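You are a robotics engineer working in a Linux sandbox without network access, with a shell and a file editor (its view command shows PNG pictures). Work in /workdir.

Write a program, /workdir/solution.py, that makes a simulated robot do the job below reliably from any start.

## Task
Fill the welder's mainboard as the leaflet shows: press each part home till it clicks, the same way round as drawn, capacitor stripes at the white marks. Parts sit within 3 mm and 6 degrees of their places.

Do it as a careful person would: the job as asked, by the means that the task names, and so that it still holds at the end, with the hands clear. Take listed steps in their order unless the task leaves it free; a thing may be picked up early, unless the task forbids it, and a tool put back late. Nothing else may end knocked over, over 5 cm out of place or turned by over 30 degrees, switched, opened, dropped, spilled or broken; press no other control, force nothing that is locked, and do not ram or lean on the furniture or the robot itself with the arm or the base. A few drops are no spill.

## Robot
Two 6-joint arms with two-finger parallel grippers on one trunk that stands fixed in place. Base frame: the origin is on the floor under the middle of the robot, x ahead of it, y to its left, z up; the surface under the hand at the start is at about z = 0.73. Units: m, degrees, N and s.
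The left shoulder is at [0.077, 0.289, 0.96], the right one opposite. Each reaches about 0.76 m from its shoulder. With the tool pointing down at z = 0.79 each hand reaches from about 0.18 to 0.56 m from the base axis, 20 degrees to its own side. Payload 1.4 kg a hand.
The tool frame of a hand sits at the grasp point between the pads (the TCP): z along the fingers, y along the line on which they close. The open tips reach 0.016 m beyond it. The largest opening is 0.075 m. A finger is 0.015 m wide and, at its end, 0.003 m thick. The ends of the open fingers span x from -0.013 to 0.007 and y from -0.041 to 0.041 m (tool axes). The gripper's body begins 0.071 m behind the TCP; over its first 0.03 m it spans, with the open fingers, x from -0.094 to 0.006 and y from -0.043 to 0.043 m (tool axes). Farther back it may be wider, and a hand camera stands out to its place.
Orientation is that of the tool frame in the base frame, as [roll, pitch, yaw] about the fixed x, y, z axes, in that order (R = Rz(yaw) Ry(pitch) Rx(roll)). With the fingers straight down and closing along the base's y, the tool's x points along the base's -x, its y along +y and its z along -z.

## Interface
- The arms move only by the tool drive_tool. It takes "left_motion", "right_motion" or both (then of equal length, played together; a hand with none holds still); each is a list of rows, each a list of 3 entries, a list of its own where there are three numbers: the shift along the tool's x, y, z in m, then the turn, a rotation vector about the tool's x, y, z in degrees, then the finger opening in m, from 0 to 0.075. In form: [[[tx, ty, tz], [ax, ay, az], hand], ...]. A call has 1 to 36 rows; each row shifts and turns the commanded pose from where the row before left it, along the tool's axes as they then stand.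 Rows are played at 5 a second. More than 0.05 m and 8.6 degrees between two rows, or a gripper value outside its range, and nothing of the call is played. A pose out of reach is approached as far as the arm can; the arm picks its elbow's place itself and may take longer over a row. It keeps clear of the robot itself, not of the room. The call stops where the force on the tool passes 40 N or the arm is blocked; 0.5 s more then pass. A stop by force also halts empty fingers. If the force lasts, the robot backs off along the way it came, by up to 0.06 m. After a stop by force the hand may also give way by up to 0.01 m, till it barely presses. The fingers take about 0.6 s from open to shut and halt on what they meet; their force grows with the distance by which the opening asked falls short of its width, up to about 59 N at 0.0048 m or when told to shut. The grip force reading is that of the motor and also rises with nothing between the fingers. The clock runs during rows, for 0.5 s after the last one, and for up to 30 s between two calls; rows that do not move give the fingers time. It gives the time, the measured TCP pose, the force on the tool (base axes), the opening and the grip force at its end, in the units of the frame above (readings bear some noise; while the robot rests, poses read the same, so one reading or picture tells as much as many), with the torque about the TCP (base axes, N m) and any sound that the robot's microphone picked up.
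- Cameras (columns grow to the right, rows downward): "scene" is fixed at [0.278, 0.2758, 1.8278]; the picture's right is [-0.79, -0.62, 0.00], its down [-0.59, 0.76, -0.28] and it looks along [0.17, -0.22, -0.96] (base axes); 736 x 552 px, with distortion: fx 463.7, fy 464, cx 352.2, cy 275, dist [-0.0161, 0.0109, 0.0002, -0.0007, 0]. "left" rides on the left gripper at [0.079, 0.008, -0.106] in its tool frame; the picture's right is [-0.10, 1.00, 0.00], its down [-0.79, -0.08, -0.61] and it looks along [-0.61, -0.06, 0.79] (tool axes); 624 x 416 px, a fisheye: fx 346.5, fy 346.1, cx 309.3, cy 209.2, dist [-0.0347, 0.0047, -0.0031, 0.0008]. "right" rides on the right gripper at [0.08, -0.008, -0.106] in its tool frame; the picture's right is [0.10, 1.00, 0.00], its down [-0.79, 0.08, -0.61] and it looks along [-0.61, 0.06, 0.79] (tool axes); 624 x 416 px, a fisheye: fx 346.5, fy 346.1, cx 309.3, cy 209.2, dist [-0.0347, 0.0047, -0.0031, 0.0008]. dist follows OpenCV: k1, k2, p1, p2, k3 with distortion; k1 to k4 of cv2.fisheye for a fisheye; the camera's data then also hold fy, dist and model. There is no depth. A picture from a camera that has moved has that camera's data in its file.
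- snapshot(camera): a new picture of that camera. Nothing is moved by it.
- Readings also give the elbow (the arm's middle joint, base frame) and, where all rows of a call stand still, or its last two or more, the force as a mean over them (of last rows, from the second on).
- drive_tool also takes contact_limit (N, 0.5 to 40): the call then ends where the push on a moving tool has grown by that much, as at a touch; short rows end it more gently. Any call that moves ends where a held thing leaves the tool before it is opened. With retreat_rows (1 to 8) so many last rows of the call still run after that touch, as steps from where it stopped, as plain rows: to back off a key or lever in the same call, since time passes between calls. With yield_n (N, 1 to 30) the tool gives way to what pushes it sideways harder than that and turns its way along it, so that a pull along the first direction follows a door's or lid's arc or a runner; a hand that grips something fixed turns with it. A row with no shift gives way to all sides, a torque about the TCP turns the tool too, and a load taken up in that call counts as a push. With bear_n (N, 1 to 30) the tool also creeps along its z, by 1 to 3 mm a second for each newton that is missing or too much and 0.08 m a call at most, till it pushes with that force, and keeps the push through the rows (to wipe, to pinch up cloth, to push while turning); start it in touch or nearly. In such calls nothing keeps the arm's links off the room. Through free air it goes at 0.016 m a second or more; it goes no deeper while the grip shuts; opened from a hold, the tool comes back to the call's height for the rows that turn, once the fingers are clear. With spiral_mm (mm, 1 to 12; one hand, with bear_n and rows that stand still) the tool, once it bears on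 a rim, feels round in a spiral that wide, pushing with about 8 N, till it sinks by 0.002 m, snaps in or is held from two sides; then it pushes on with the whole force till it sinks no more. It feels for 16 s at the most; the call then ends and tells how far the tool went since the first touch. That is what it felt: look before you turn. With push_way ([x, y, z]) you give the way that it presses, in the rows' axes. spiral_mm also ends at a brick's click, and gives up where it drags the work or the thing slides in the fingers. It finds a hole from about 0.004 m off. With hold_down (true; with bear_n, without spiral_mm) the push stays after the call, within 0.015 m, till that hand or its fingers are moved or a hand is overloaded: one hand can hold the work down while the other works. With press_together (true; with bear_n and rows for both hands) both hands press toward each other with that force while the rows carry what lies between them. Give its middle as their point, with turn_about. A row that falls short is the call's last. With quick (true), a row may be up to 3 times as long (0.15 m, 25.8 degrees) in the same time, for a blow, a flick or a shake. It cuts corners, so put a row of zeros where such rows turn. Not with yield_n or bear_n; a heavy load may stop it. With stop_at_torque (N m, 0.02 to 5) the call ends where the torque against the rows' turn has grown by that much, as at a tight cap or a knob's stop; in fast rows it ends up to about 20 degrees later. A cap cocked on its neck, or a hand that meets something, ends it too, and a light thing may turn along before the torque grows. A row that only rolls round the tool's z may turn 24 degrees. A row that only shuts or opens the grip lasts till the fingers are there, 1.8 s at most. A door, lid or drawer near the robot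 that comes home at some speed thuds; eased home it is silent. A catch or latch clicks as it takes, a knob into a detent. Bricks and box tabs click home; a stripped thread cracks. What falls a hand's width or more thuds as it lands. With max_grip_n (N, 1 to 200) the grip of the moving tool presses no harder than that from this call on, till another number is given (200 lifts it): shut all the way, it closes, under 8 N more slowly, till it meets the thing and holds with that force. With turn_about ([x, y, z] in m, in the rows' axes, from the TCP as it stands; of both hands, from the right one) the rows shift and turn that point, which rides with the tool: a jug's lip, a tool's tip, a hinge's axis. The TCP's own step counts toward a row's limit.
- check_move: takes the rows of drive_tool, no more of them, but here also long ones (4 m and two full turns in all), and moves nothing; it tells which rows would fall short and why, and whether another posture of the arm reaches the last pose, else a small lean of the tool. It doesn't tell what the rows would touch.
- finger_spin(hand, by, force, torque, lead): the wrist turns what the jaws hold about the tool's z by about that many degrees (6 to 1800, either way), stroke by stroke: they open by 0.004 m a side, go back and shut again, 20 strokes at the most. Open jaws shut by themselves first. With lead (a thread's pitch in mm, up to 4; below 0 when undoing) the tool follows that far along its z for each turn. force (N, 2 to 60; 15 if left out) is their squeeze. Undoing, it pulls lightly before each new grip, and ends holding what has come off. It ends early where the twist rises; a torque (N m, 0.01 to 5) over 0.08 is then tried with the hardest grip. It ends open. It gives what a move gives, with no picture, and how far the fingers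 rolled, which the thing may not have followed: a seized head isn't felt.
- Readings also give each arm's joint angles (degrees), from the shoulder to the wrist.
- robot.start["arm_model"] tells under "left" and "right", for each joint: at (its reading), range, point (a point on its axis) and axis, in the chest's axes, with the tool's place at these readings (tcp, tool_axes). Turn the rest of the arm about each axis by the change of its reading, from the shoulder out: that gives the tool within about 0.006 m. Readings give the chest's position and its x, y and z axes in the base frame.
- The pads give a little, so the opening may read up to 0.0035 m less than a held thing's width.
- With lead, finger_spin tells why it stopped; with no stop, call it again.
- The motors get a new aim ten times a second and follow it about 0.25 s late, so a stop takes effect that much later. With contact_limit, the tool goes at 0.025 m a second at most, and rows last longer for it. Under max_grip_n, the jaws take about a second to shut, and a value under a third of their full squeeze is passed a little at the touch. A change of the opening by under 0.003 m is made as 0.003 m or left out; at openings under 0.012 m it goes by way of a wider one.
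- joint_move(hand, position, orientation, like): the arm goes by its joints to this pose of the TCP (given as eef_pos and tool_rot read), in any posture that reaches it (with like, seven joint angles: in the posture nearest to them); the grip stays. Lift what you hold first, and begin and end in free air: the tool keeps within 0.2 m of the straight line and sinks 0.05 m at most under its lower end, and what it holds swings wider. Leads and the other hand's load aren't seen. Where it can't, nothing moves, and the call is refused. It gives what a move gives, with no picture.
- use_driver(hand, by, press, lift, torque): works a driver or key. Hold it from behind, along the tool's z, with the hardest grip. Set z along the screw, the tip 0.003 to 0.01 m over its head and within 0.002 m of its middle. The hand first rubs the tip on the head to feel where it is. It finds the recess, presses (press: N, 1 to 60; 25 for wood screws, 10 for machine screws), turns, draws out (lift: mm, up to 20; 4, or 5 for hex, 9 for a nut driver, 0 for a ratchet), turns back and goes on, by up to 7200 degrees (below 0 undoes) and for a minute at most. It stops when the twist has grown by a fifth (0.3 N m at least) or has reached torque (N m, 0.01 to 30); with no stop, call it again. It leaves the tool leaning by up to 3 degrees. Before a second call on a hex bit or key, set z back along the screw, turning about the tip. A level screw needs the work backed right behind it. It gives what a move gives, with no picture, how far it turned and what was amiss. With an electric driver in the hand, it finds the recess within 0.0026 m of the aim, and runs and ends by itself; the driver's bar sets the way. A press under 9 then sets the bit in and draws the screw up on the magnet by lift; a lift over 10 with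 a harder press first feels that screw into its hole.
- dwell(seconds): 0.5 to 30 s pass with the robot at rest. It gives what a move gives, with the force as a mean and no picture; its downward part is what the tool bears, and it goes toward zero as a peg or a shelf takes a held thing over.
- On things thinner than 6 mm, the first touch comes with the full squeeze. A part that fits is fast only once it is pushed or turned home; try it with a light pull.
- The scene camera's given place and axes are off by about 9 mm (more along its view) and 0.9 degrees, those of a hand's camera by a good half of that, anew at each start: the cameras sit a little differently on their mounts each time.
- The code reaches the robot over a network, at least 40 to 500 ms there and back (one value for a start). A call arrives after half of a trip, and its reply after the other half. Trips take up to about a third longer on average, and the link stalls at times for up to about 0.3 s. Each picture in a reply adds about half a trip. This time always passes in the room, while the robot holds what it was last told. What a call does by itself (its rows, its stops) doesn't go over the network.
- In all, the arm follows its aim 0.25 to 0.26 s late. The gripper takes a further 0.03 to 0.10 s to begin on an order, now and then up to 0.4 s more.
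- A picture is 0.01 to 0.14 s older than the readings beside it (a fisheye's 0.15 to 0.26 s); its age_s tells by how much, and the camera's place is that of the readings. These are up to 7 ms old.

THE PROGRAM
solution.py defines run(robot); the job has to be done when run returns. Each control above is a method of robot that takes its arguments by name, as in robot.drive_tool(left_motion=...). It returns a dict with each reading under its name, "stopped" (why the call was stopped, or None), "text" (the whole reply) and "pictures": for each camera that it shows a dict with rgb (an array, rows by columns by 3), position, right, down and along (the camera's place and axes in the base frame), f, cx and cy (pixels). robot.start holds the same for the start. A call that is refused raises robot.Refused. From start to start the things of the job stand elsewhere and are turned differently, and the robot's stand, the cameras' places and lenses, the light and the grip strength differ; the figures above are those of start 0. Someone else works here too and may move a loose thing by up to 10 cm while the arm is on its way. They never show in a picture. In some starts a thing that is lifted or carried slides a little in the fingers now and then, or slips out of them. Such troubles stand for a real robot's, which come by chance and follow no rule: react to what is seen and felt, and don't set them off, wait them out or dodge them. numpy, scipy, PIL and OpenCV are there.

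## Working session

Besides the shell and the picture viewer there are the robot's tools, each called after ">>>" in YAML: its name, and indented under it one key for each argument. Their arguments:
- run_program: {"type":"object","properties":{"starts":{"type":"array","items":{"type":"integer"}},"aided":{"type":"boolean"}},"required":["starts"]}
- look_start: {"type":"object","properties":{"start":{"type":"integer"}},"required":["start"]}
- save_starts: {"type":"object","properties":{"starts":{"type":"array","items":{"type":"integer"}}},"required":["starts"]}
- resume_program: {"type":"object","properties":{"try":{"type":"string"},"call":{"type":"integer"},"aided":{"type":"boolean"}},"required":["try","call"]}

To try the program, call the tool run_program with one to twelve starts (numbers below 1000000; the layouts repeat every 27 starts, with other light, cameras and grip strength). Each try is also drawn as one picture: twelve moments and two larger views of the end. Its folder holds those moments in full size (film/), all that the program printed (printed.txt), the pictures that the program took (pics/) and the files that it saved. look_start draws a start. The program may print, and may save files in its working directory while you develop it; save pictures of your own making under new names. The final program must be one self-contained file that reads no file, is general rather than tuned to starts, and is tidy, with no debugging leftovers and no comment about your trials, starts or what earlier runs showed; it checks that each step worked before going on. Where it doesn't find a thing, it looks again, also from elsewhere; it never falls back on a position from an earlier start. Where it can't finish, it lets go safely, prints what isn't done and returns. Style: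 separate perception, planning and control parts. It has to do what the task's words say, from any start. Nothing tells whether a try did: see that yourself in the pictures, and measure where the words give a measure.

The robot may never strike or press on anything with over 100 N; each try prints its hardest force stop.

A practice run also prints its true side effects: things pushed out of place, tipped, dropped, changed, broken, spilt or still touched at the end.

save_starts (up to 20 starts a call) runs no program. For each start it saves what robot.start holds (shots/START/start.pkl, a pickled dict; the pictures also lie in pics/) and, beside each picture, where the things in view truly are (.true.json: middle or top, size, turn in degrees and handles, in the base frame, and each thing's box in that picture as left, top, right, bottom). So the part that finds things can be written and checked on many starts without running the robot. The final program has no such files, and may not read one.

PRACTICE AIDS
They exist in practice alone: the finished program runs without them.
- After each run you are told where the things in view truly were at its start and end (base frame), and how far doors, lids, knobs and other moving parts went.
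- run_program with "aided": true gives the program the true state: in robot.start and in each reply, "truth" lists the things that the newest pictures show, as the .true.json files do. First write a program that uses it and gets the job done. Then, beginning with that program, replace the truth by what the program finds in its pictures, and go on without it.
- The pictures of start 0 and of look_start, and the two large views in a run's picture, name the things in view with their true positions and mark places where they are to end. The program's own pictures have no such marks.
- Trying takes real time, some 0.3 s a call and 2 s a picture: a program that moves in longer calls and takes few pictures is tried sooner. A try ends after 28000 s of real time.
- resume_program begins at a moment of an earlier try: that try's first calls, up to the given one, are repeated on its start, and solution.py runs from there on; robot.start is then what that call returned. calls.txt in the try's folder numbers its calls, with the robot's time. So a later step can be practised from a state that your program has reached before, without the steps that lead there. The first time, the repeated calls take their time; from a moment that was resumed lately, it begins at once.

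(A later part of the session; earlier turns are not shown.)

```bash
cd /workdir/dev; cat src/a_geometry.py src/b0_solids.py src/b1_shapes.py
```

```text
"""Fill the welder's mainboard in the order of its leaflet.

Geometry    rigid transforms
Shapes      the board, its parts and the hand, built from convex solids
Perception  those shapes rendered and fitted to the hand cameras' pictures
Arm model   kinematics, and their calibration against what the cameras see
Planning    grasps that can be reached and touch nothing else
Control     joint moves that make up for friction, and pushes of a set force
Job         survey, then pick, align, press and check each part

Lengths are in m and angles in radians, except in the shape tables (mm).
"""
import itertools

import cv2
import numpy as np
from scipy.spatial import ConvexHull
from scipy.spatial.transform import Rotation

MM = 0.001
DEG = np.pi / 180
UP = np.array([0.0, 0.0, 1.0])


# ---------------------------------------------------------------- Geometry

def turn(vector):
    """Rotation matrix of a rotation vector."""
    return cv2.Rodrigues(np.asarray(vector, float))[0]


def turn_vector(matrix):
    return Rotation.from_matrix(matrix).as_rotvec()


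def pose(position=(0, 0, 0), rotation=None):
    result = np.eye(4)
    result[:3, 3] = position
    if rotation is not None:
        result[:3, :3] = rotation
    return result


def inverse(frame):
    return pose(-frame[:3, :3].T @ frame[:3, 3], frame[:3, :3].T)


def apply(frame, points):
    return np.asarray(points) @ frame[:3, :3].T + frame[:3, 3]


def step_pose(step):
    """Pose of a six-vector: shift, then rotation vector."""
    return pose(step[:3], turn(step[3:]))


def step_between(a, b):
    """Six-vector that leads from pose a to pose b, in the axes of a."""
    relative = inverse(a) @ b
    return np.r_[relative[:3, 3], turn_vector(relative[:3, :3])]


def blend(a, b, share):
    return a @ step_pose(share * step_between(a, b))


def shifted(frame, shift):
    return pose(frame[:3, 3] + shift, frame[:3, :3])


def upright(position, yaw):
    return pose(position, turn(UP * yaw))


def yaw_of(frame):
    return np.arctan2(frame[1, 0] - frame[0, 1], frame[0, 0] + frame[1, 1])


def lean_of(frame):
    return np.arccos(np.clip(frame[2, 2], -1, 1))


def tool_pose(position, yaw=0.0, tilt=0.0):
    """Fingers down, then tilted away from the robot and turned by yaw."""
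    return pose(position, turn(UP * yaw) @ turn([0, np.pi - tilt, 0]))


def spread(shift, angle):
    """Information matrix of independent errors in mm and degrees."""
    sigma = np.r_[np.broadcast_to(shift, 3) * MM, np.broadcast_to(angle, 3) * DEG]
    return np.diag(sigma ** -2.0)


def adjoint(frame):
    """Matrix that takes a step in the frame's axes to the same step in its parent's."""
    result = np.zeros((6, 6))
    result[:3, :3] = result[3:, 3:] = frame[:3, :3]
    result[:3, 3:] = np.cross(frame[:3, 3], frame[:3, :3].T).T
    return result


def carried(information, frame):
    """Information on steps in the parent's axes, as information on steps in the frame's."""
    return adjoint(frame).T @ information @ adjoint(frame)


# ------------------------------------------------------------------ Shapes

class Shape:
    """Convex solids, each given as (corner points in mm, colour[, smooth axis]).

    The faces of a solid that look the same way form a patch of one colour;
    a round solid is one patch all round its smooth axis.
    """

    def __init__(self, solids):
        self.planes, self.patches, outlines, colours, facings = [], [], [], [], []
        for corners, colour, *smooth in solids:
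            corners = np.asarray(corners, float) * MM
            hull = ConvexHull(corners)
            planes = hull.equations[np.unique(hull.equations.round(5), axis=0, return_index=True)[1]]
            axis = np.argmax(np.abs(planes[:, :3]) * [1, 1.01, 1.02], axis=1)
            side = 2 * axis + (planes[np.arange(len(planes)), axis] < 0)
            if smooth:
                side[axis != smooth[0]] = 6
            sides, patch = np.unique(side, return_inverse=True)
            self.planes.append(planes)
            self.patches.append(patch + len(colours))
            colours += [colour] * len(sides)
            facings += [planes[side == s, :3].mean(axis=0) for s in sides]
            outlines.append(outline(corners, hull.simplices))
        self.colours = np.array(colours, np.float32)
        self.facings = np.array(facings)
        self.outline = np.vstack(outlines)
        self.starts = np.cumsum([0] + [len(points) for points in outlines[:-1]])


def outline(corners, triangles):
    """Corners of a solid, and enough points between them to bound it in a fisheye."""
    pieces = int(np.ptp(corners, axis=0).max() / 0.04) + 1
    if pieces == 1:
        return corners
    a, b = corners[triangles].reshape(-1, 3), corners[np.roll(triangles, 1, axis=1)].reshape(-1, 3)
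    return np.unique(np.vstack([a + (b - a) * k / pieces for k in range(pieces)]).round(5), axis=0)


def block(x, y, length, width, low, high, colour, bevel=0.0):
    half = np.array([length, width, high - low]) / 2
    signs = np.array(list(itertools.product((-1, 1), repeat=3)))
    insets = bevel * (1 - np.eye(3)) if bevel else np.zeros((1, 3))
    corners = np.vstack([signs * (half - inset) for inset in insets])
    return corners + [x, y, (low + high) / 2], colour


def circle(radius, count=20):
    angles = np.arange(count) * 2 * np.pi / count
    return radius * np.c_[np.cos(angles), np.sin(angles)]


def post(x, y, levels, colour, count=20):
    """Upright round solid through (height, diameter) levels."""
    rings = [np.c_[circle(size / 2, count) + [x, y], np.full(count, z)] for z, size in levels]
    return np.vstack(rings), colour, 2


def rod(start, end, z, diameter, colour):
    """Round solid lying along x."""
    ring = circle(diameter / 2, 16) + [0, z]
    return np.vstack([np.c_[np.full(16, x), ring] for x in (start, end)]), colour, 0


def walls(x, y, length, width, thick, low, high, colour):
    """Four walls round an opening of this length and width."""
    return ([block(x + s * (length + thick) / 2, y, thick, width, low, high, colour) for s in (-1, 1)]
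            + [block(x, y + s * (width + thick) / 2, length + 2 * thick, thick, low, high, colour)
               for s in (-1, 1)])


def collar(x, y, bore, thick, high, colour, count=16):
    inner, outer = circle(bore / 2, count), circle(bore / 2 + thick, count)
    pieces = [np.vstack([inner[[k - 1, k]], outer[[k - 1, k]]]) + [x, y] for k in range(count)]
    return [(np.vstack([np.c_[piece, np.full(4, z)] for z in (0, high)]), colour, 2) for piece in pieces]


def row(count, pitch):
    return (np.arange(count) - (count - 1) / 2) * pitch


MAT, PCB, NAVY = (125, 160, 195), (45, 135, 70), (55, 75, 120)
BLACK, DARK, GREY, CHIP = (48, 48, 47), (40, 40, 40), (66, 66, 66), (45, 50, 58)
WHITE, METAL, SILVER, NICKEL = (215, 215, 212), (195, 195, 195), (190, 195, 195), (150, 160, 165)
GOLD, BRASS, COPPER, WIRE = (170, 135, 60), (175, 150, 70), (170, 85, 35), (150, 110, 60)
TEAL, ORANGE, YELLOW, RED = (50, 170, 152), (220, 118, 52), (215, 178, 45), (175, 50, 45)
BLUE, GREEN, AMBER, HAZE = (48, 66, 125), (70, 140, 95), (215, 195, 125), (188, 182, 142)


def foot(length, width, pins, pitch):
    """The plug under a part; its bright pins mirror the mat."""
    return ([block(0, 0, length, width, 0, 6, DARK)]
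            + [block(x, 0, 3, width + 0.3, 0.6, 4, MAT) for x in row(pins, pitch)])


def fuse():
    return [rod(-10.8, 10.8, 5, 9.4, WHITE)] + [rod(s * 10.8, s * 19, 5, 9.7, NICKEL) for s in (-1, 1)]


def cover():
    return walls(0, 0, 51, 49, 2.55, 0, 23, AMBER) + [block(0, 0, 51, 49, 21, 23, HAZE)]


def bridge():
    return foot(28, 22, 3, 8.9) + [
        block(0, 0, 34, 27.8, 6, 19, DARK, 1.4), block(0, 0, 29.6, 23.4, 18, 19.3, SILVER),
        post(0, 0, [(18, 7), (20, 7)], NICKEL, 10)]


def relay():
    return foot(24, 18, 3, 7.6) + [block(0, 0, 30, 23.8, 6, 33.8, WHITE, 0.9)]


def terminal(poles, colour):
    length = 10 * poles + 1.7
    solids = foot(length - 3.7, 13, poles, 11.4 if poles == 2 else 8.1)
    solids.append(block(0, 0, length, 17.7, 6, 23, colour, 0.9))
    for x in row(poles, 10):
        solids += [post(x, 2.7, [(22, 5.6), (24.1, 5.6)], SILVER, 10), block(x, -8.85, 6.6, 0.4, 9.6, 16.5, CHIP)]
    return solids


def snubber():
    return foot(34, 13, 4, 7.2) + [block(0, 0, 40, 18.6, 6, 34.2, YELLOW, 1.8)]


def heat_sink():
    solids = walls(0, 0, 16.8, 5.8, 2.85, 0, 36, BRASS)
    for side in (-1, 1):
        solids += [block(x, side * 7.96, 1.45, 4.42, 0, 36, BRASS) for x in row(4, 7)]
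        solids += [block(side * 13.6, y, 4.7, 1.45, 0, 36, BRASS) for y in row(3, 5)]
    return solids


def gate_card():
    return foot(48, 11, 6, 6.2) + [
        block(0, 0, 51.8, 13, 6, 10, DARK), block(0, 2.7, 54, 2.1, 10, 44, RED),
        block(-12, -1.25, 18.2, 7.9, 13, 28.8, YELLOW, 1), block(13, 0.8, 18, 3.8, 13, 34, CHIP)]


def choke():
    def section(step, size):
        across, angle = circle(size, 10), step * np.pi / 8
        radius = 12.15 + across[:, 0]
        return np.c_[radius * np.sin(angle), 1.04 * across[:, 1], 28.2 - radius * np.cos(angle)]

    solids = foot(30, 16, 3, 9.6) + [block(0, 0, 36, 22, 6, 7.8, DARK)]
    for k in range(16):
        size, colour = (5.55, GREEN) if k in (0, 15) else (6.3, WIRE)
        solids.append((np.vstack([section(k, size), section(k + 1, size)]), colour))
    return solids


def transformer():
    return foot(38, 30, 4, 8.1) + [
        block(0, 0, 44, 35.8, 6, 8, DARK), block(0, 0, 42.8, 15, 8, 42.9, GREY),
        block(0, 0, 27, 34, 13, 39.3, YELLOW, 4)]


def capacitor():
    profile = ((17.75, 0.8), (17.75, 49.2), (16.7, 50.15), (14, 50.15), (14, 0.8))
    stripe = [(r * np.sin(a), -r * np.cos(a), z) for a in row(4, 0.267) for r, z in profile]
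    return [post(0, 0, [(0, 34.4), (0.4, 35), (49.2, 35), (50, 33.4)], BLUE, 28),
            post(0, 0, [(49, 28), (50.1, 28)], SILVER, 24), (stripe, WHITE, 2)]


def socket(length, width, pins, pitch, colour=BLACK):
    """Socket for a foot of this size."""
    thick = 2.2 if colour == BLACK else 2.65
    length, width = length + 5.85 - 2 * thick, width + 5.95 - 2 * thick
    return (walls(0, 0, length, width, thick, 0, 5.1, colour) + [block(0, 0, length, width, 0, 0.3, (85, 85, 88))]
            + [block(x, 0, 2.95, 0.63 * width, 0, 0.5, GOLD) for x in row(pins, pitch)])


def ring():
    marks = [block(0, -25.1, 12.1, 7.8, 0, 0.1, WHITE), block(0, -20.3, 11.4, 1.7, 1.8, 8.1, WHITE)]
    return collar(0, 0, 36.2, 2.55, 6.8, BLACK) + marks


def transistor():
    return [block(0, 0, 15.7, 4.8, 0, 20.7, BLACK)]


def fuse_plate():
    return [block(0, 0, 49.8, 47.7, 0, 3, BLACK)]


def fuse_clips():
    return [solid for x in (-14, 14) for solid in (
        block(x, 0, 6.9, 11.1, 3, 5.9, COPPER), *(block(x, y, 6.9, 2.15, 3, 11.7, COPPER) for y in (-6.6, 6.6)))]


def cradle():
    """The rails and end stands that hold the board."""
    solids = []
    for s in (-1, 1):
        solids += [block(0, s * 103.3, 369.5, 4.4, -6, 1.7, METAL), block(0, s * 97.7, 369.5, 6.8, -6, -2.5, METAL),
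                   block(s * 180, 0, 29.6, 227, -32, -25.5, NAVY), block(s * 164.2, 0, 12, 204.4, -25.5, -6, NAVY)]
    return solids


def finger(side, barred):
    """One finger with its pad at y = 0; one of the two carries a cross bar."""
    def level(z, near, far, inner, outer, edge):
        return [(near, side * inner, z), (near, side * outer, z), (far, side * edge, z), (far, side * (edge + 3), z)]

    levels = [level(16, 6.5, -6.2, 0, 2.7, 0), level(-11.3, 7.2, -28.6, 0.3, 6.8, 0.5),
              level(-25, 7.5, -41.3, 1.5, 12, 1.55), level(-53, 8.2, -67.4, 2.5, 22.7, 3.2),
              [(x, side * y, -62.1) for x in (8, -90) for y in (3.9, 23.1)]]
    solids = [(lower + upper, GREY, 2) for lower, upper in zip(levels, levels[1:])]
    if barred:
        solids += [block(-41, side * 13.5, 98, 19.2, -69.8, -62.1, GREY),
                   block(0.55, side * -15.35, 13.4, 38.5, -75, -63.4, GREY)]
    return solids


class Gripper:
    """The shapes of one hand, in its tool frame."""

    def __init__(self, hand):
        barred = 1 if hand == "left" else -1
        self.fingers = {side: Shape(finger(side, side == barred)) for side in (-1, 1)}
        self.palm = Shape([block(-38.5, 0, 89, 74.8, -95, -75.9, GREY)])

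    def pieces(self, opening):
        fingers = [(shape, pose((0, side * opening / 2, 0))) for side, shape in self.fingers.items()]
        return fingers + [(self.palm, np.eye(4))]


class Kind:
    """A kind of part: x runs along it, z up from its foot, and its front faces -y.

    size: its outer measures. pinch: y and z of the point to hold it by.
    tips: how far above its foot the fingers end.
    rim, home: its foot's height over the board as it enters, and when seated.
    keyed: it has a front. hollow: it goes over its socket, not into it.
    """

    def __init__(self, name, solids, size, pinch, tips, rim=5, home=0, keyed=False, hollow=False):
        self.name, self.shape = name, Shape(solids)
        self.size, self.pinch = np.array(size) * MM, np.r_[0, pinch] * MM
        self.tips, self.rim, self.home = tips * MM, rim * MM, home * MM
        self.keyed, self.hollow = keyed, hollow
        self.middle = UP * self.size[2] / 2


FUSE = Kind("fuse", fuse(), (38, 10, 10), (0, 5), 1, rim=9, home=5.9)
COVER = Kind("fuse cover", cover(), (56, 54, 24), (0, 14), 5, rim=3, hollow=True)
BRIDGE = Kind("diode bridge", bridge(), (34, 28, 19), (0, 12), 4)
RELAY = Kind("relay", relay(), (30, 24, 34), (0, 21), 10)
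TERMINAL_4 = Kind("four-way terminal", terminal(4, TEAL), (42, 18, 23), (0, 15), 5, keyed=True)
TERMINAL_2 = Kind("two-way terminal", terminal(2, ORANGE), (22, 18, 23), (0, 15), 5, keyed=True)
SNUBBER = Kind("snubber", snubber(), (40, 19, 34), (0, 21), 10)
HEAT_SINK = Kind("heat sink", heat_sink(), (32, 20, 36), (0, 22), 10, rim=21, hollow=True)
CARD = Kind("gate card", gate_card(), (54, 13, 44), (2.7, 25), 13, keyed=True)
CHOKE = Kind("choke", choke(), (37, 22, 46), (0, 28), 15)
TRANSFORMER = Kind("transformer", transformer(), (44, 36, 43), (0, 25), 13)
CAPACITOR = Kind("capacitor", capacitor(), (35, 35, 50), (0, 32), 20, rim=7, keyed=True)


class Place:
    """Where a part belongs: mm to the right of the board's middle, and away from the robot."""

    def __init__(self, label, kind, right, away, solids):
        self.label, self.kind, self.shape = label, kind, Shape(solids)
        self.frame = pose((right * MM, away * MM, 0))
        self.seat = shifted(self.frame, UP * kind.home)


LEAFLET = [
    Place("F1", FUSE, -130, -46.5, fuse_clips()),
    Place("F2", FUSE, -130, -73.5, fuse_clips()),
    Place("F1 F2", COVER, -130, -60, fuse_plate()),
    Place("D1", BRIDGE, -40, 4, socket(28, 22, 3, 8.9)),
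    Place("K2", RELAY, -92, 4, socket(24, 18, 3, 7.65)),
    Place("K1", RELAY, -140, 4, socket(24, 18, 3, 7.65)),
    Place("X1", TERMINAL_4, 68, -72, socket(38, 13, 4, 8.1, TEAL)),
    Place("X2", TERMINAL_2, 134, -72, socket(18, 13, 2, 11.4, ORANGE)),
    Place("C5", SNUBBER, -56, -62, socket(34, 13, 4, 7.25)),
    Place("C6", SNUBBER, 2, -62, socket(34, 13, 4, 7.25)),
    Place("Q1", HEAT_SINK, 12, 4, transistor()),
    Place("Q2", HEAT_SINK, 60, 4, transistor()),
    Place("G1", CARD, 126, 17, socket(48.4, 11.2, 6, 6.15, WHITE)),
    Place("G2", CARD, 126, -23, socket(48.4, 11.2, 6, 6.15, WHITE)),
    Place("L1", CHOKE, 138, 66, socket(29.6, 15.8, 3, 9.6)),
    Place("T1", TRANSFORMER, 78, 66, socket(37.6, 29.7, 4, 8.1)),
    Place("C4", CAPACITOR, 18, 66, ring()),
    Place("C3", CAPACITOR, -34, 66, ring()),
    Place("C2", CAPACITOR, -86, 66, ring()),
    Place("C1", CAPACITOR, -138, 66, ring()),
]
BARE_BOARD = Shape([block(0, 0, 339.9, 200.2, -1.6, 0, PCB)])
CRADLE = Shape(cradle())
BOARD_HEIGHT = 32 * MM
KINDS = list(dict.fromkeys(place.kind for place in LEAFLET))
```

```bash
cd /workdir/dev; cat src/c0_render.py src/c1_view.py
```

```text
# -------------------------------------------------------------- Perception

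class Lens:
    """A fisheye lens: points to pixels, and the ray of every pixel."""

    def __init__(self, data):
        self.focal = np.array([data["f"], data["fy"]])
        self.centre = np.array([data["cx"], data["cy"]])
        self.dist = np.array(data["dist"], float)
        self.size = np.array(data["rgb"].shape[1::-1])
        self.rays = {fine: self.grid(fine) for fine in (1, 2)}

    def bend(self, angle):
        return angle * np.polyval(np.r_[self.dist[::-1], 1], angle ** 2)

    def grid(self, fine):
        columns, rows = (((np.arange(n * fine) + 0.5) / fine - 0.5) for n in self.size)
        pixels = np.stack(np.meshgrid(columns, rows), axis=-1)
        return np.ascontiguousarray(np.moveaxis(self.ray(pixels), -1, 0), np.float32)

    def ray(self, pixels):
        flat = (np.asarray(pixels) - self.centre) / self.focal
        radius = np.linalg.norm(flat, axis=-1, keepdims=True) + 1e-9
        angles = np.linspace(0, 1.4, 2000)
        angle = np.interp(radius, self.bend(angles), angles)
        return np.concatenate([flat / radius * np.sin(angle), np.cos(angle)], axis=-1)

    def project(self, points):
        radius = np.hypot(points[..., 0], points[..., 1]) + 1e-9
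        angle = np.minimum(np.arctan2(radius, points[..., 2]), 1.4)
        return self.centre + self.focal * points[..., :2] * (self.bend(angle) / radius)[..., None]

    def flow(self, frame, points):
        """Pixel motion of a body's points for a small step of its pose."""
        seen = apply(frame, points)
        pixels = self.project(seen)
        slope = np.stack([self.project(seen + 1e-5 * axis) - pixels for axis in frame[:3, :3].T], -1) / 1e-5
        return np.concatenate([slope, np.cross(points[:, None], slope)], axis=-1)

    def window(self, points, margin):
        """Left, top, right and bottom of the pixels that hold these points."""
        pixels = self.project(points)
        low = np.clip(np.floor(pixels.min(axis=0)) - margin, 0, self.size)
        high = np.clip(np.ceil(pixels.max(axis=0)) + margin, 0, self.size)
        return np.r_[low, high].astype(int)


class Body:
    """Shapes that move as one, with their pose in the camera's frame."""

    def __init__(self, pieces, frame):
        self.pieces = pieces
        self.frame = frame

    def points(self):
        return np.vstack([apply(self.frame @ place, shape.outline) for shape, place in self.pieces])


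class Rendering:
    """Which patch of which body each ray of a window meets first."""

    def __init__(self, lens, bodies, window, up, fine):
        self.window, self.fine = window, fine
        left, top, right, bottom = window * fine
        self.rays = lens.rays[fine][:, top:bottom, left:right]
        self.nearness = np.zeros(self.rays.shape[1:], np.float32)
        self.patch = np.zeros(self.rays.shape[1:], np.int32)
        self.backdrop = None
        paints, lights, owners = [np.float32([MAT])], [[1.0]], [-1]
        for index, body in enumerate(bodies):
            for shape, place in body.pieces:
                frame = body.frame @ place
                self.draw(lens, shape, frame, len(owners))
                paints.append(shape.colours)
                lights.append(np.interp(shape.facings @ frame[:3, :3].T @ up, (-1, 0, 1), SHADING))
                owners += [index] * len(shape.colours)
        self.paints = np.vstack(paints)
        self.colours = (self.paints * np.concatenate(lights)[:, None]).astype(np.float32)
        self.owners = np.array(owners)

    def draw(self, lens, shape, frame, first):
        pixels = (lens.project(apply(frame, shape.outline)) - self.window[:2]) * self.fine
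        size = self.patch.shape[::-1]
        lows = np.clip(np.minimum.reduceat(pixels, shape.starts) - 2 * self.fine, 0, size).astype(int)
        highs = np.clip(np.maximum.reduceat(pixels, shape.starts) + 3 * self.fine, 0, size).astype(int)
        eye = inverse(frame)[:3, 3]
        for solid in np.flatnonzero((highs > lows).all(axis=1)):
            planes = shape.planes[solid]
            height = planes[:, :3] @ eye + planes[:, 3]
            front = height > 0
            if not front.any():
                continue
            area = np.s_[lows[solid, 1]:highs[solid, 1], lows[solid, 0]:highs[solid, 0]]
            rays = self.rays[(slice(None),) + area]
            slopes = (planes[:, :3] @ frame[:3, :3].T / -height[:, None]).astype(np.float32)
            flat = rays.reshape(3, -1)
            entries, exits = slopes[front] @ flat, slopes[~front] @ flat
            entry = entries.min(axis=0)
            hit = entry > np.maximum(exits.max(axis=0), self.nearness[area].ravel())
            mask = hit.reshape(rays.shape[1:])
            self.nearness[area][mask] = entry[hit]
            self.patch[area][mask] = first + shape.patches[solid][front][entries[:, hit].argmin(axis=0)]

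    def coarse(self, values):
        return values[::self.fine, ::self.fine]

    def mask(self, index):
        return self.owners[self.coarse(self.patch)] == index

    def paint(self, colours):
        image = np.take(colours, self.patch, axis=0)
        if self.backdrop is not None:
            image += self.backdrop * (self.patch == 0)[..., None]
        if self.fine > 1:
            image = cv2.resize(image, None, fx=1 / self.fine, fy=1 / self.fine, interpolation=cv2.INTER_AREA)
        return blurred(image, LENS_BLUR)

    def match_colours(self, image, slack):
        """Patch colours as this picture shows them, given so many pixels of misfit."""
        patch = self.patch
        inside = np.ones(patch.shape, np.uint8)
        inside[1:] &= patch[1:] == patch[:-1]
        inside[:, 1:] &= patch[:, 1:] == patch[:, :-1]
        depth = self.coarse(cv2.distanceTransform(inside, cv2.DIST_L2, 3)) / self.fine + 0.3
        weight = np.minimum(depth / (1.5 * slack), 1).ravel() ** 3
        labels = self.coarse(patch).ravel()
        area = np.bincount(labels, weight, len(self.colours))[:, None]
        stiffness = 6 * slack ** 2
        colours = self.colours.copy()
        self.match_backdrop(image - colours[0], (weight * (labels == 0)).reshape(depth.shape), slack)
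        for _ in range(2):
            error = (image - self.paint(colours)).reshape(-1, 3)
            total = np.stack([np.bincount(labels, weight * e, len(colours)) for e in error.T], axis=1)
            colours += (total + stiffness * (self.colours - colours)) / (area + stiffness)
        return colours

    def match_backdrop(self, tint, weight, slack):
        """What no body covers is continued from the picture round it."""
        stack = np.dstack([tint * weight[..., None], weight]).astype(np.float32)
        small = cv2.resize(stack, None, fx=0.25, fy=0.25, interpolation=cv2.INTER_AREA)
        small = blurred(small, 0.6 + 0.4 * slack) + 0.01 * blurred(small, 4 + slack)
        self.backdrop = cv2.resize(small[..., :3] / (small[..., 3:] + 1e-5), self.patch.shape[::-1])

    def nearest(self, reach):
        """Per pixel, the nearest body within reach and its distance."""
        key = np.floor(self.coarse(self.nearness) * 1000) * 64 + self.owners[self.coarse(self.patch)] + 1
        key = cv2.dilate(key.astype(np.float32), np.ones((2 * reach + 1,) * 2, np.uint8))
        return key % 64 - 1, 1000 / np.maximum(key // 64, 1)


LENS_BLUR = 0.85
SHADING = (0.35, 0.62, 1.0)


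def blurred(image, sigma):
    return cv2.GaussianBlur(image, (0, 0), sigma, borderType=cv2.BORDER_REPLICATE)


def contrast(image, scale):
    """The picture's structure at one scale, free of slow changes in the light."""
    return blurred(image, scale) - blurred(image, 3 * scale + 1)


def crop(image, window):
    return image[window[1]:window[3], window[0]:window[2]]


class Fit:
    """A body's pose as found in a picture, how certain it is and how well it matches."""

    def __init__(self, frame, information=None, likeness=0.0, support=0):
        self.frame = frame
        self.information = np.zeros((6, 6)) if information is None else information
        self.likeness = likeness
        self.support = support


class Picture:
    """A hand camera's picture, to which bodies are fitted."""

    def __init__(self, lens, rgb, up):
        self.lens, self.up = lens, up
        self.image = rgb.astype(np.float32)

    def compare(self, bodies, index, scale, margin=0):
        """Rendering round one body, with the picture and the model at this scale."""
        window = self.lens.window(bodies[index].points(), int(4 * scale + 6 + margin))
        size = window[2:] - window[:2]
        if size.min() < 12:
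            return None
        view = Rendering(self.lens, bodies, window, self.up, 2 if size.prod() < 40000 and scale < 2 else 1)
        image = crop(self.image, window)
        model = view.paint(view.match_colours(image, scale + margin))
        return view, contrast(image, scale), contrast(model, scale)

    def fit(self, bodies, index, prior, scales, expected=None):
        """Move one body till it matches the picture, from coarse scales to fine ones."""
        expected = bodies[index].frame if expected is None else expected
        for scale in scales:
            result = self.fit_once(bodies, index, expected, prior, scale)
            bodies[index].frame = result.frame
        return result

    def fit_once(self, bodies, index, expected, prior, scale):
        frame = bodies[index].frame
        compared = self.compare(bodies, index, scale)
        if compared is None:
            return Fit(frame)
        view, seen, model = compared
        owner, distance = view.nearest(int(1.5 * scale + 1.5))
        slope = np.stack([cv2.Sobel(model, -1, *order, scale=1 / 8) for order in ((1, 0), (0, 1))], axis=-1)
        strength = np.einsum("yxcd,yxcd->yx", slope, slope)
        usable = np.zeros(owner.shape, bool)
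        stride = max(1, int(scale / 1.4))
        usable[2:-2:stride, 2:-2:stride] = True
        rows, columns = np.nonzero(usable & (owner == index) & (strength > (3.0 / scale) ** 2))
        if len(rows) < 20:
            return Fit(frame)
        thinning = len(rows) // 9000 + 1
        rows, columns = rows[::thinning], columns[::thinning]
        rays = crop(np.moveaxis(self.lens.rays[1], 0, -1), view.window)[rows, columns]
        points = apply(inverse(frame), rays * distance[rows, columns, None])
        slope, strength, wanted = slope[rows, columns], strength[rows, columns], model[rows, columns]
        jacobian = slope @ self.lens.flow(frame, points)
        variance = 2.0 ** 2 + strength * (0.35 * scale) ** 2
        share = thinning * stride ** 2 / (25 * scale)
        for _ in range(8):
            pixels = (self.lens.project(apply(frame, points)) - view.window[:2]).astype(np.float32)
            found = cv2.remap(seen, pixels[:, None], None, cv2.INTER_LINEAR, borderMode=cv2.BORDER_REPLICATE)[:, 0]
            error = found - wanted
            weight = share / (variance + 0.25 * (error ** 2).sum(axis=1))
            weighted = (jacobian * weight[:, None, None]).reshape(-1, 6)
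            information = weighted.T @ jacobian.reshape(-1, 6)
            gradient = weighted.T @ error.ravel() + prior @ step_between(expected, frame)
            frame = frame @ step_pose(-np.linalg.solve(information + prior, gradient))
        even = 1 / variance[:, None]
        likeness = (even * found * wanted).sum() / np.sqrt((even * found ** 2).sum() * (even * wanted ** 2).sum() + 1e-9)
        return Fit(frame, information, likeness, len(rows) * thinning * stride ** 2)

    def slide(self, bodies, index, reach, scale):
        """Shift one body across the view, by up to reach pixels, to its best match."""
        compared = self.compare(bodies, index, scale, reach)
        if compared is None:
            return
        view, seen, model = compared
        owner, distance = view.nearest(int(1.5 * scale + 1.5))
        mine = owner == index
        if mine.sum() < 30:
            return
        seen, model = (image / np.sqrt(np.linalg.norm(image, axis=2, keepdims=True) + 4) for image in (seen, model))
        padded = cv2.copyMakeBorder(seen, *[reach] * 4, cv2.BORDER_CONSTANT)
        score = cv2.matchTemplate(padded, model * mine[..., None], cv2.TM_CCORR)
        shift = np.array(cv2.minMaxLoc(score)[3]) - reach
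        middle = np.argwhere(mine).mean(axis=0)[::-1] + view.window[:2]
        move = (self.lens.ray(middle + shift) - self.lens.ray(middle)) * np.median(distance[mine])
        bodies[index].frame = shifted(bodies[index].frame, move)


HERE = np.eye(4)
TABLE = 0.73
WORK_AREA = np.array([[0.24, -0.62], [0.72, 0.62]])
UNLIKE = 9.0


class Item:
    """A loose part and where it was last seen."""

    def __init__(self, kind, frame, merit=0.0):
        self.kind, self.frame, self.merit = kind, frame, merit

    def centre(self):
        return apply(self.frame, self.kind.middle)


class Scene:
    """What is known of the board and its parts."""

    def __init__(self):
        self.board = None
        self.filled = []
        self.loose = []

    def table(self):
        return TABLE if self.board is None else self.board[2, 3] - BOARD_HEIGHT

    def board_pieces(self):
        return ([(BARE_BOARD, HERE)] + [(place.shape, place.frame) for place in LEAFLET]
                + [(place.kind.shape, place.seat) for place in self.filled])


def tones(image):
    return np.log(np.asarray(image, np.float32) + 30)


def mismatch(seen, expected, shade, tint):
    """How unlike two colours are, given their leeway in brightness and in hue."""
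    difference = tones(seen) - tones(expected)
    light = difference.mean(axis=-1)
    hue = ((difference - light[..., None]) ** 2).sum(axis=-1)
    return np.minimum((light / shade) ** 2 + hue / tint ** 2, UNLIKE)


def surface(image, region, colour):
    """A plain surface's colour across the picture, continued under what lies on it."""
    small = cv2.resize(image, None, fx=0.25, fy=0.25, interpolation=cv2.INTER_AREA)
    region = cv2.resize(np.float32(region), None, fx=0.25, fy=0.25, interpolation=cv2.INTER_AREA) > 0.99
    plain = np.float32(colour)
    for shade, tint, reach in ((0.3, 0.07, 10), (0.16, 0.05, 6), (0.13, 0.04, 4), (0.12, 0.035, 3)):
        weight = np.float32(region * (1 - mismatch(small, plain, shade, tint) / UNLIKE) ** 2 + 1e-6)
        stack = np.dstack([small * weight[..., None], weight])
        stack = blurred(stack, reach) + 0.01 * blurred(stack, 4 * reach)
        plain = stack[..., :3] / stack[..., 3:]
    return cv2.resize(plain, image.shape[1::-1])


class View(Picture):
    """A hand camera's picture with its place in the room."""

    def __init__(self, lens, rgb, tool, mount, hand_pieces):
        self.camera, self.mount = tool @ inverse(mount), mount
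        super().__init__(lens, rgb, self.camera[2, :3])
        self.hand = Body(hand_pieces, mount)
        self.whole = np.r_[0, 0, lens.size]
        self.balance()

    def balance(self):
        """Scale the colours so that the mat has its usual one."""
        image = self.image[::4, ::4]
        red, green, blue = np.moveaxis(image, -1, 0)
        mat = (blue > 1.15 * red) & (blue > green) & (green > 0.72 * blue) & (blue > 80) & (blue < 250)
        if mat.sum() > 200:
            self.image *= np.float32(MAT) / np.median(image[mat], axis=0)

    def body(self, pieces, frame):
        return Body(pieces, inverse(self.camera) @ frame)

    def part(self, item):
        return self.body([(item.kind.shape, HERE)], item.frame)

    def fixtures(self, scene):
        return [self.body(scene.board_pieces(), scene.board), self.body([(CRADLE, HERE)], scene.board), self.hand]

    def scenery(self, scene, without=None):
        return self.fixtures(scene) + [self.part(item) for item in scene.loose if item is not without]

    def ground(self, pixels, height):
        """Where the rays through these pixels meet a level plane."""
        rays = self.lens.ray(pixels) @ self.camera[:3, :3].T
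        return self.camera[:3, 3] + rays * (height - self.camera[2, 3]) / np.minimum(rays[..., 2:], -0.05)

    def pixel(self, point):
        return self.lens.project(apply(inverse(self.camera), point))

    def exposure(self, body, others):
        """The share of a body that is in the picture and not hidden."""
        pixels = self.lens.project(body.points())
        window = self.lens.window(body.points(), 1)
        if (window[2:] - window[:2]).min() < 4:
            return 0.0
        shown, alone = (Rendering(self.lens, bodies, window, self.up, 1).mask(0).sum()
                        for bodies in ([body] + others, [body]))
        return shown / max(alone, 1) * ((pixels > 0) & (pixels < self.lens.size)).all(axis=1).mean()

    def find_mount(self, expected, prior):
        """Where the tool truly sits before the camera, from the fingers' outline."""
        fits = []
        for depth in (-7 * MM, 0, 7 * MM):
            bodies = [Body(self.hand.pieces, shifted(self.mount, UP * depth))]
            self.slide(bodies, 0, 24, 3)
            fits.append(self.fit(bodies, 0, prior, (6, 4, 3, 3, 2, 2, 1.5, 1, 1), expected))
        return max(fits, key=lambda fit: fit.likeness)

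    def guess_board(self):
        """The board's rough pose, from the green in the picture."""
        red, green, blue = np.moveaxis(blurred(self.image, 1.5), -1, 0)
        pixels = np.argwhere((green > 1.25 * red) & (green > 1.25 * blue) & (green > 60))[:, ::-1]
        points = self.ground(pixels, TABLE + BOARD_HEIGHT)[:, :2]
        points = points[((points > WORK_AREA[0]) & (points < WORK_AREA[1])).all(axis=1)]
        if len(points) < 2000:
            return None
        points = points[np.linalg.norm((points - np.median(points, axis=0)) / [0.16, 0.28], axis=1) < 1]
        centre, _, angle = cv2.minAreaRect(np.float32(points))
        return upright((*centre, TABLE + BOARD_HEIGHT), ((angle + 45) % 90 - 135) * DEG)

    def fit_board(self, scene, rough=False, extra=()):
        """The board's pose before the camera."""
        bodies = self.scenery(scene) + list(extra)
        if rough:
            whole = [Body(bodies[0].pieces + bodies[1].pieces, bodies[0].frame), self.hand]
            self.slide(whole, 0, 60, 5)
            bodies[0].frame = self.fit(whole, 0, spread(20, 5), (8, 6, 4, 3)).frame
        for scale in (3, 1.8, 1):
            bodies[1].frame = bodies[0].frame
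            fit = self.fit(bodies, 0, spread(5, 1.5), (scale,))
        return fit

    def fit_item(self, item, others, prior, reach=0, scales=(4, 2.5, 1.5, 1)):
        """A part's pose in the room; the prior is in the room's axes."""
        bodies = [self.part(item)] + others
        if reach:
            self.slide(bodies, 0, reach, 2.5)
            self.keep_height(bodies[0], item)
        fit = self.fit(bodies, 0, carried(prior, pose(rotation=item.frame[:3, :3])), scales)
        fit.frame = self.camera @ fit.frame
        return fit

    def keep_height(self, body, item):
        """Move a body along its ray, back to the item's height."""
        seen = apply(body.frame, item.kind.middle)
        share = (item.centre()[2] - self.camera[2, 3]) / min(self.camera[2, :3] @ seen, -0.02)
        body.frame = shifted(body.frame, seen * (share - 1))


class Search:
    """Finds the loose parts in a view: what the known scene doesn't explain is matched to them."""

    def __init__(self, view, scene, known):
        self.view, self.scene = view, scene
        self.bodies = view.fixtures(scene) + [view.part(item) for item in known]
        self.novelty, self.open = self.unexplained()

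    def unexplained(self):
        """How unlike the known scene each pixel is, and where a part could be seen."""
        view, image = self.view, self.view.image
        drawn = Rendering(view.lens, self.bodies, view.whole, view.up, 1)
        columns, rows = np.meshgrid(*map(np.arange, view.lens.size))
        points = view.ground(np.dstack([columns, rows]), self.scene.table() + 12 * MM)[..., :2]
        near = ((points > WORK_AREA[0]) & (points < WORK_AREA[1])).all(axis=-1)
        on_board = (drawn.paints == PCB).all(axis=1)[drawn.patch]
        on_mat = drawn.patch == 0
        expected = drawn.paint(drawn.match_colours(image, 1.5))
        novelty = mismatch(image, expected, 0.3, 0.1)
        for region, colour in ((on_mat, MAT), (on_board, PCB)):
            plain = surface(image, region & near, colour)
            shadow = np.where(image.sum(axis=-1) < plain.sum(axis=-1), 0.17, 0.09)
            novelty[region] = mismatch(image, plain, shadow, 0.035 if colour == MAT else 0.07)[region]
        free = cv2.erode(np.uint8(on_mat | on_board), np.ones((5, 5), np.uint8)) > 0
        return novelty, free & near

    def items(self, poses):
        """Parts of these kinds, each in one of its given resting poses."""
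        found, left = [], np.float32(self.open & (self.novelty > 0.6 * UNLIKE))
        for _ in range(40):
            _, strength, _, seed = cv2.minMaxLoc(blurred(left, 3.5) * left)
            if strength < 0.55:
                break
            item = self.explain(np.array(seed), poses)
            cv2.circle(left, seed, 7 if item else 12, 0, -1)
            if item:
                found.append(item)
                self.bodies.append(self.view.part(item))
                taken = Rendering(self.view.lens, self.bodies[-1:], self.view.whole, self.view.up, 1).mask(0)
                left[cv2.dilate(np.uint8(taken), np.ones((7, 7), np.uint8)) > 0] = 0
        return found

    def explain(self, seed, poses):
        """The part that best accounts for the pixels round a seed."""
        guesses = {}
        for kind, frames in poses.items():
            trials = [self.placed(kind, frame, seed) for frame in frames]
            guesses[kind] = sorted(trials, key=lambda item: -item.merit)[:2]
        leading = sorted(guesses.values(), key=lambda pair: -pair[0].merit)[:3]
        fitted = [self.refined(item) for pair in leading for item in pair if item.merit > 0]
        best = max(fitted, key=lambda item: item.merit, default=None)
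        return best if best and best.merit > 0 else None

    def placed(self, kind, frame, seed):
        """A part in this attitude, moved round the seed to where its colours match best."""
        view = self.view
        height = apply(frame, kind.middle)[2]
        item = Item(kind, shifted(frame, view.ground(seed, height) - apply(frame, kind.middle)))
        body = view.part(item)
        reach = int(0.4 * np.ptp(view.lens.project(body.points()), axis=0).max()) + 2
        gains = self.gains(body, reach)
        _, item.merit, _, best = cv2.minMaxLoc(gains)
        item.frame = shifted(item.frame, view.ground(seed + best - reach, height) - item.centre())
        return item

    def gains(self, body, reach):
        """How much better than the known scene a body explains the picture, at each shift."""
        view = self.view
        window = view.lens.window(body.points(), 1)
        total = np.zeros((2 * reach + 1,) * 2, np.float32)
        if (window[2:] - window[:2]).min() < 4:
            return total
        drawn = Rendering(view.lens, [body], window, view.up, 1)
        size, middle = tuple(window[2:] - window[:2] + 2 * reach), tuple((window[2:] + window[:2] - 1) / 2)
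        image, novelty = (cv2.getRectSubPix(np.float32(layer), size, middle)
                          for layer in (view.image, self.novelty))
        paints, classes = np.unique(drawn.paints, axis=0, return_inverse=True)
        for index, paint in enumerate(paints):
            mask = np.float32((classes.ravel()[drawn.patch] == index) & (drawn.patch > 0))
            if mask.any():
                gain = novelty - mismatch(image, 0.75 * paint, 0.3, 0.11) - 1
                total += cv2.matchTemplate(np.float32(gain), mask, cv2.TM_CCORR)
        return total / UNLIKE

    def refined(self, item):
        """The item fitted to the picture; its merit is the area that it explains, by how well."""
        fit = self.view.fit_item(item, self.bodies, spread((8, 8, 2.5), (1, 1, 20)), scales=(2.5, 1.5, 1))
        item = Item(item.kind, fit.frame)
        size = (np.linalg.norm(item.centre() - self.view.camera[:3, 3]) / MM / self.view.lens.focal[0]) ** 2
        item.merit = self.gains(self.view.part(item), 0)[0, 0] * size * max(fit.likeness - 0.5, 0) ** 2
        item.likeness = fit.likeness
        return item


def standing_poses(kinds, table):
    """Upright poses in which the parts are laid out."""
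    return {kind: [upright(UP * table, (yaw - 90) * DEG) for yaw in (-36, -12, 12, 36)] for kind in kinds}
```

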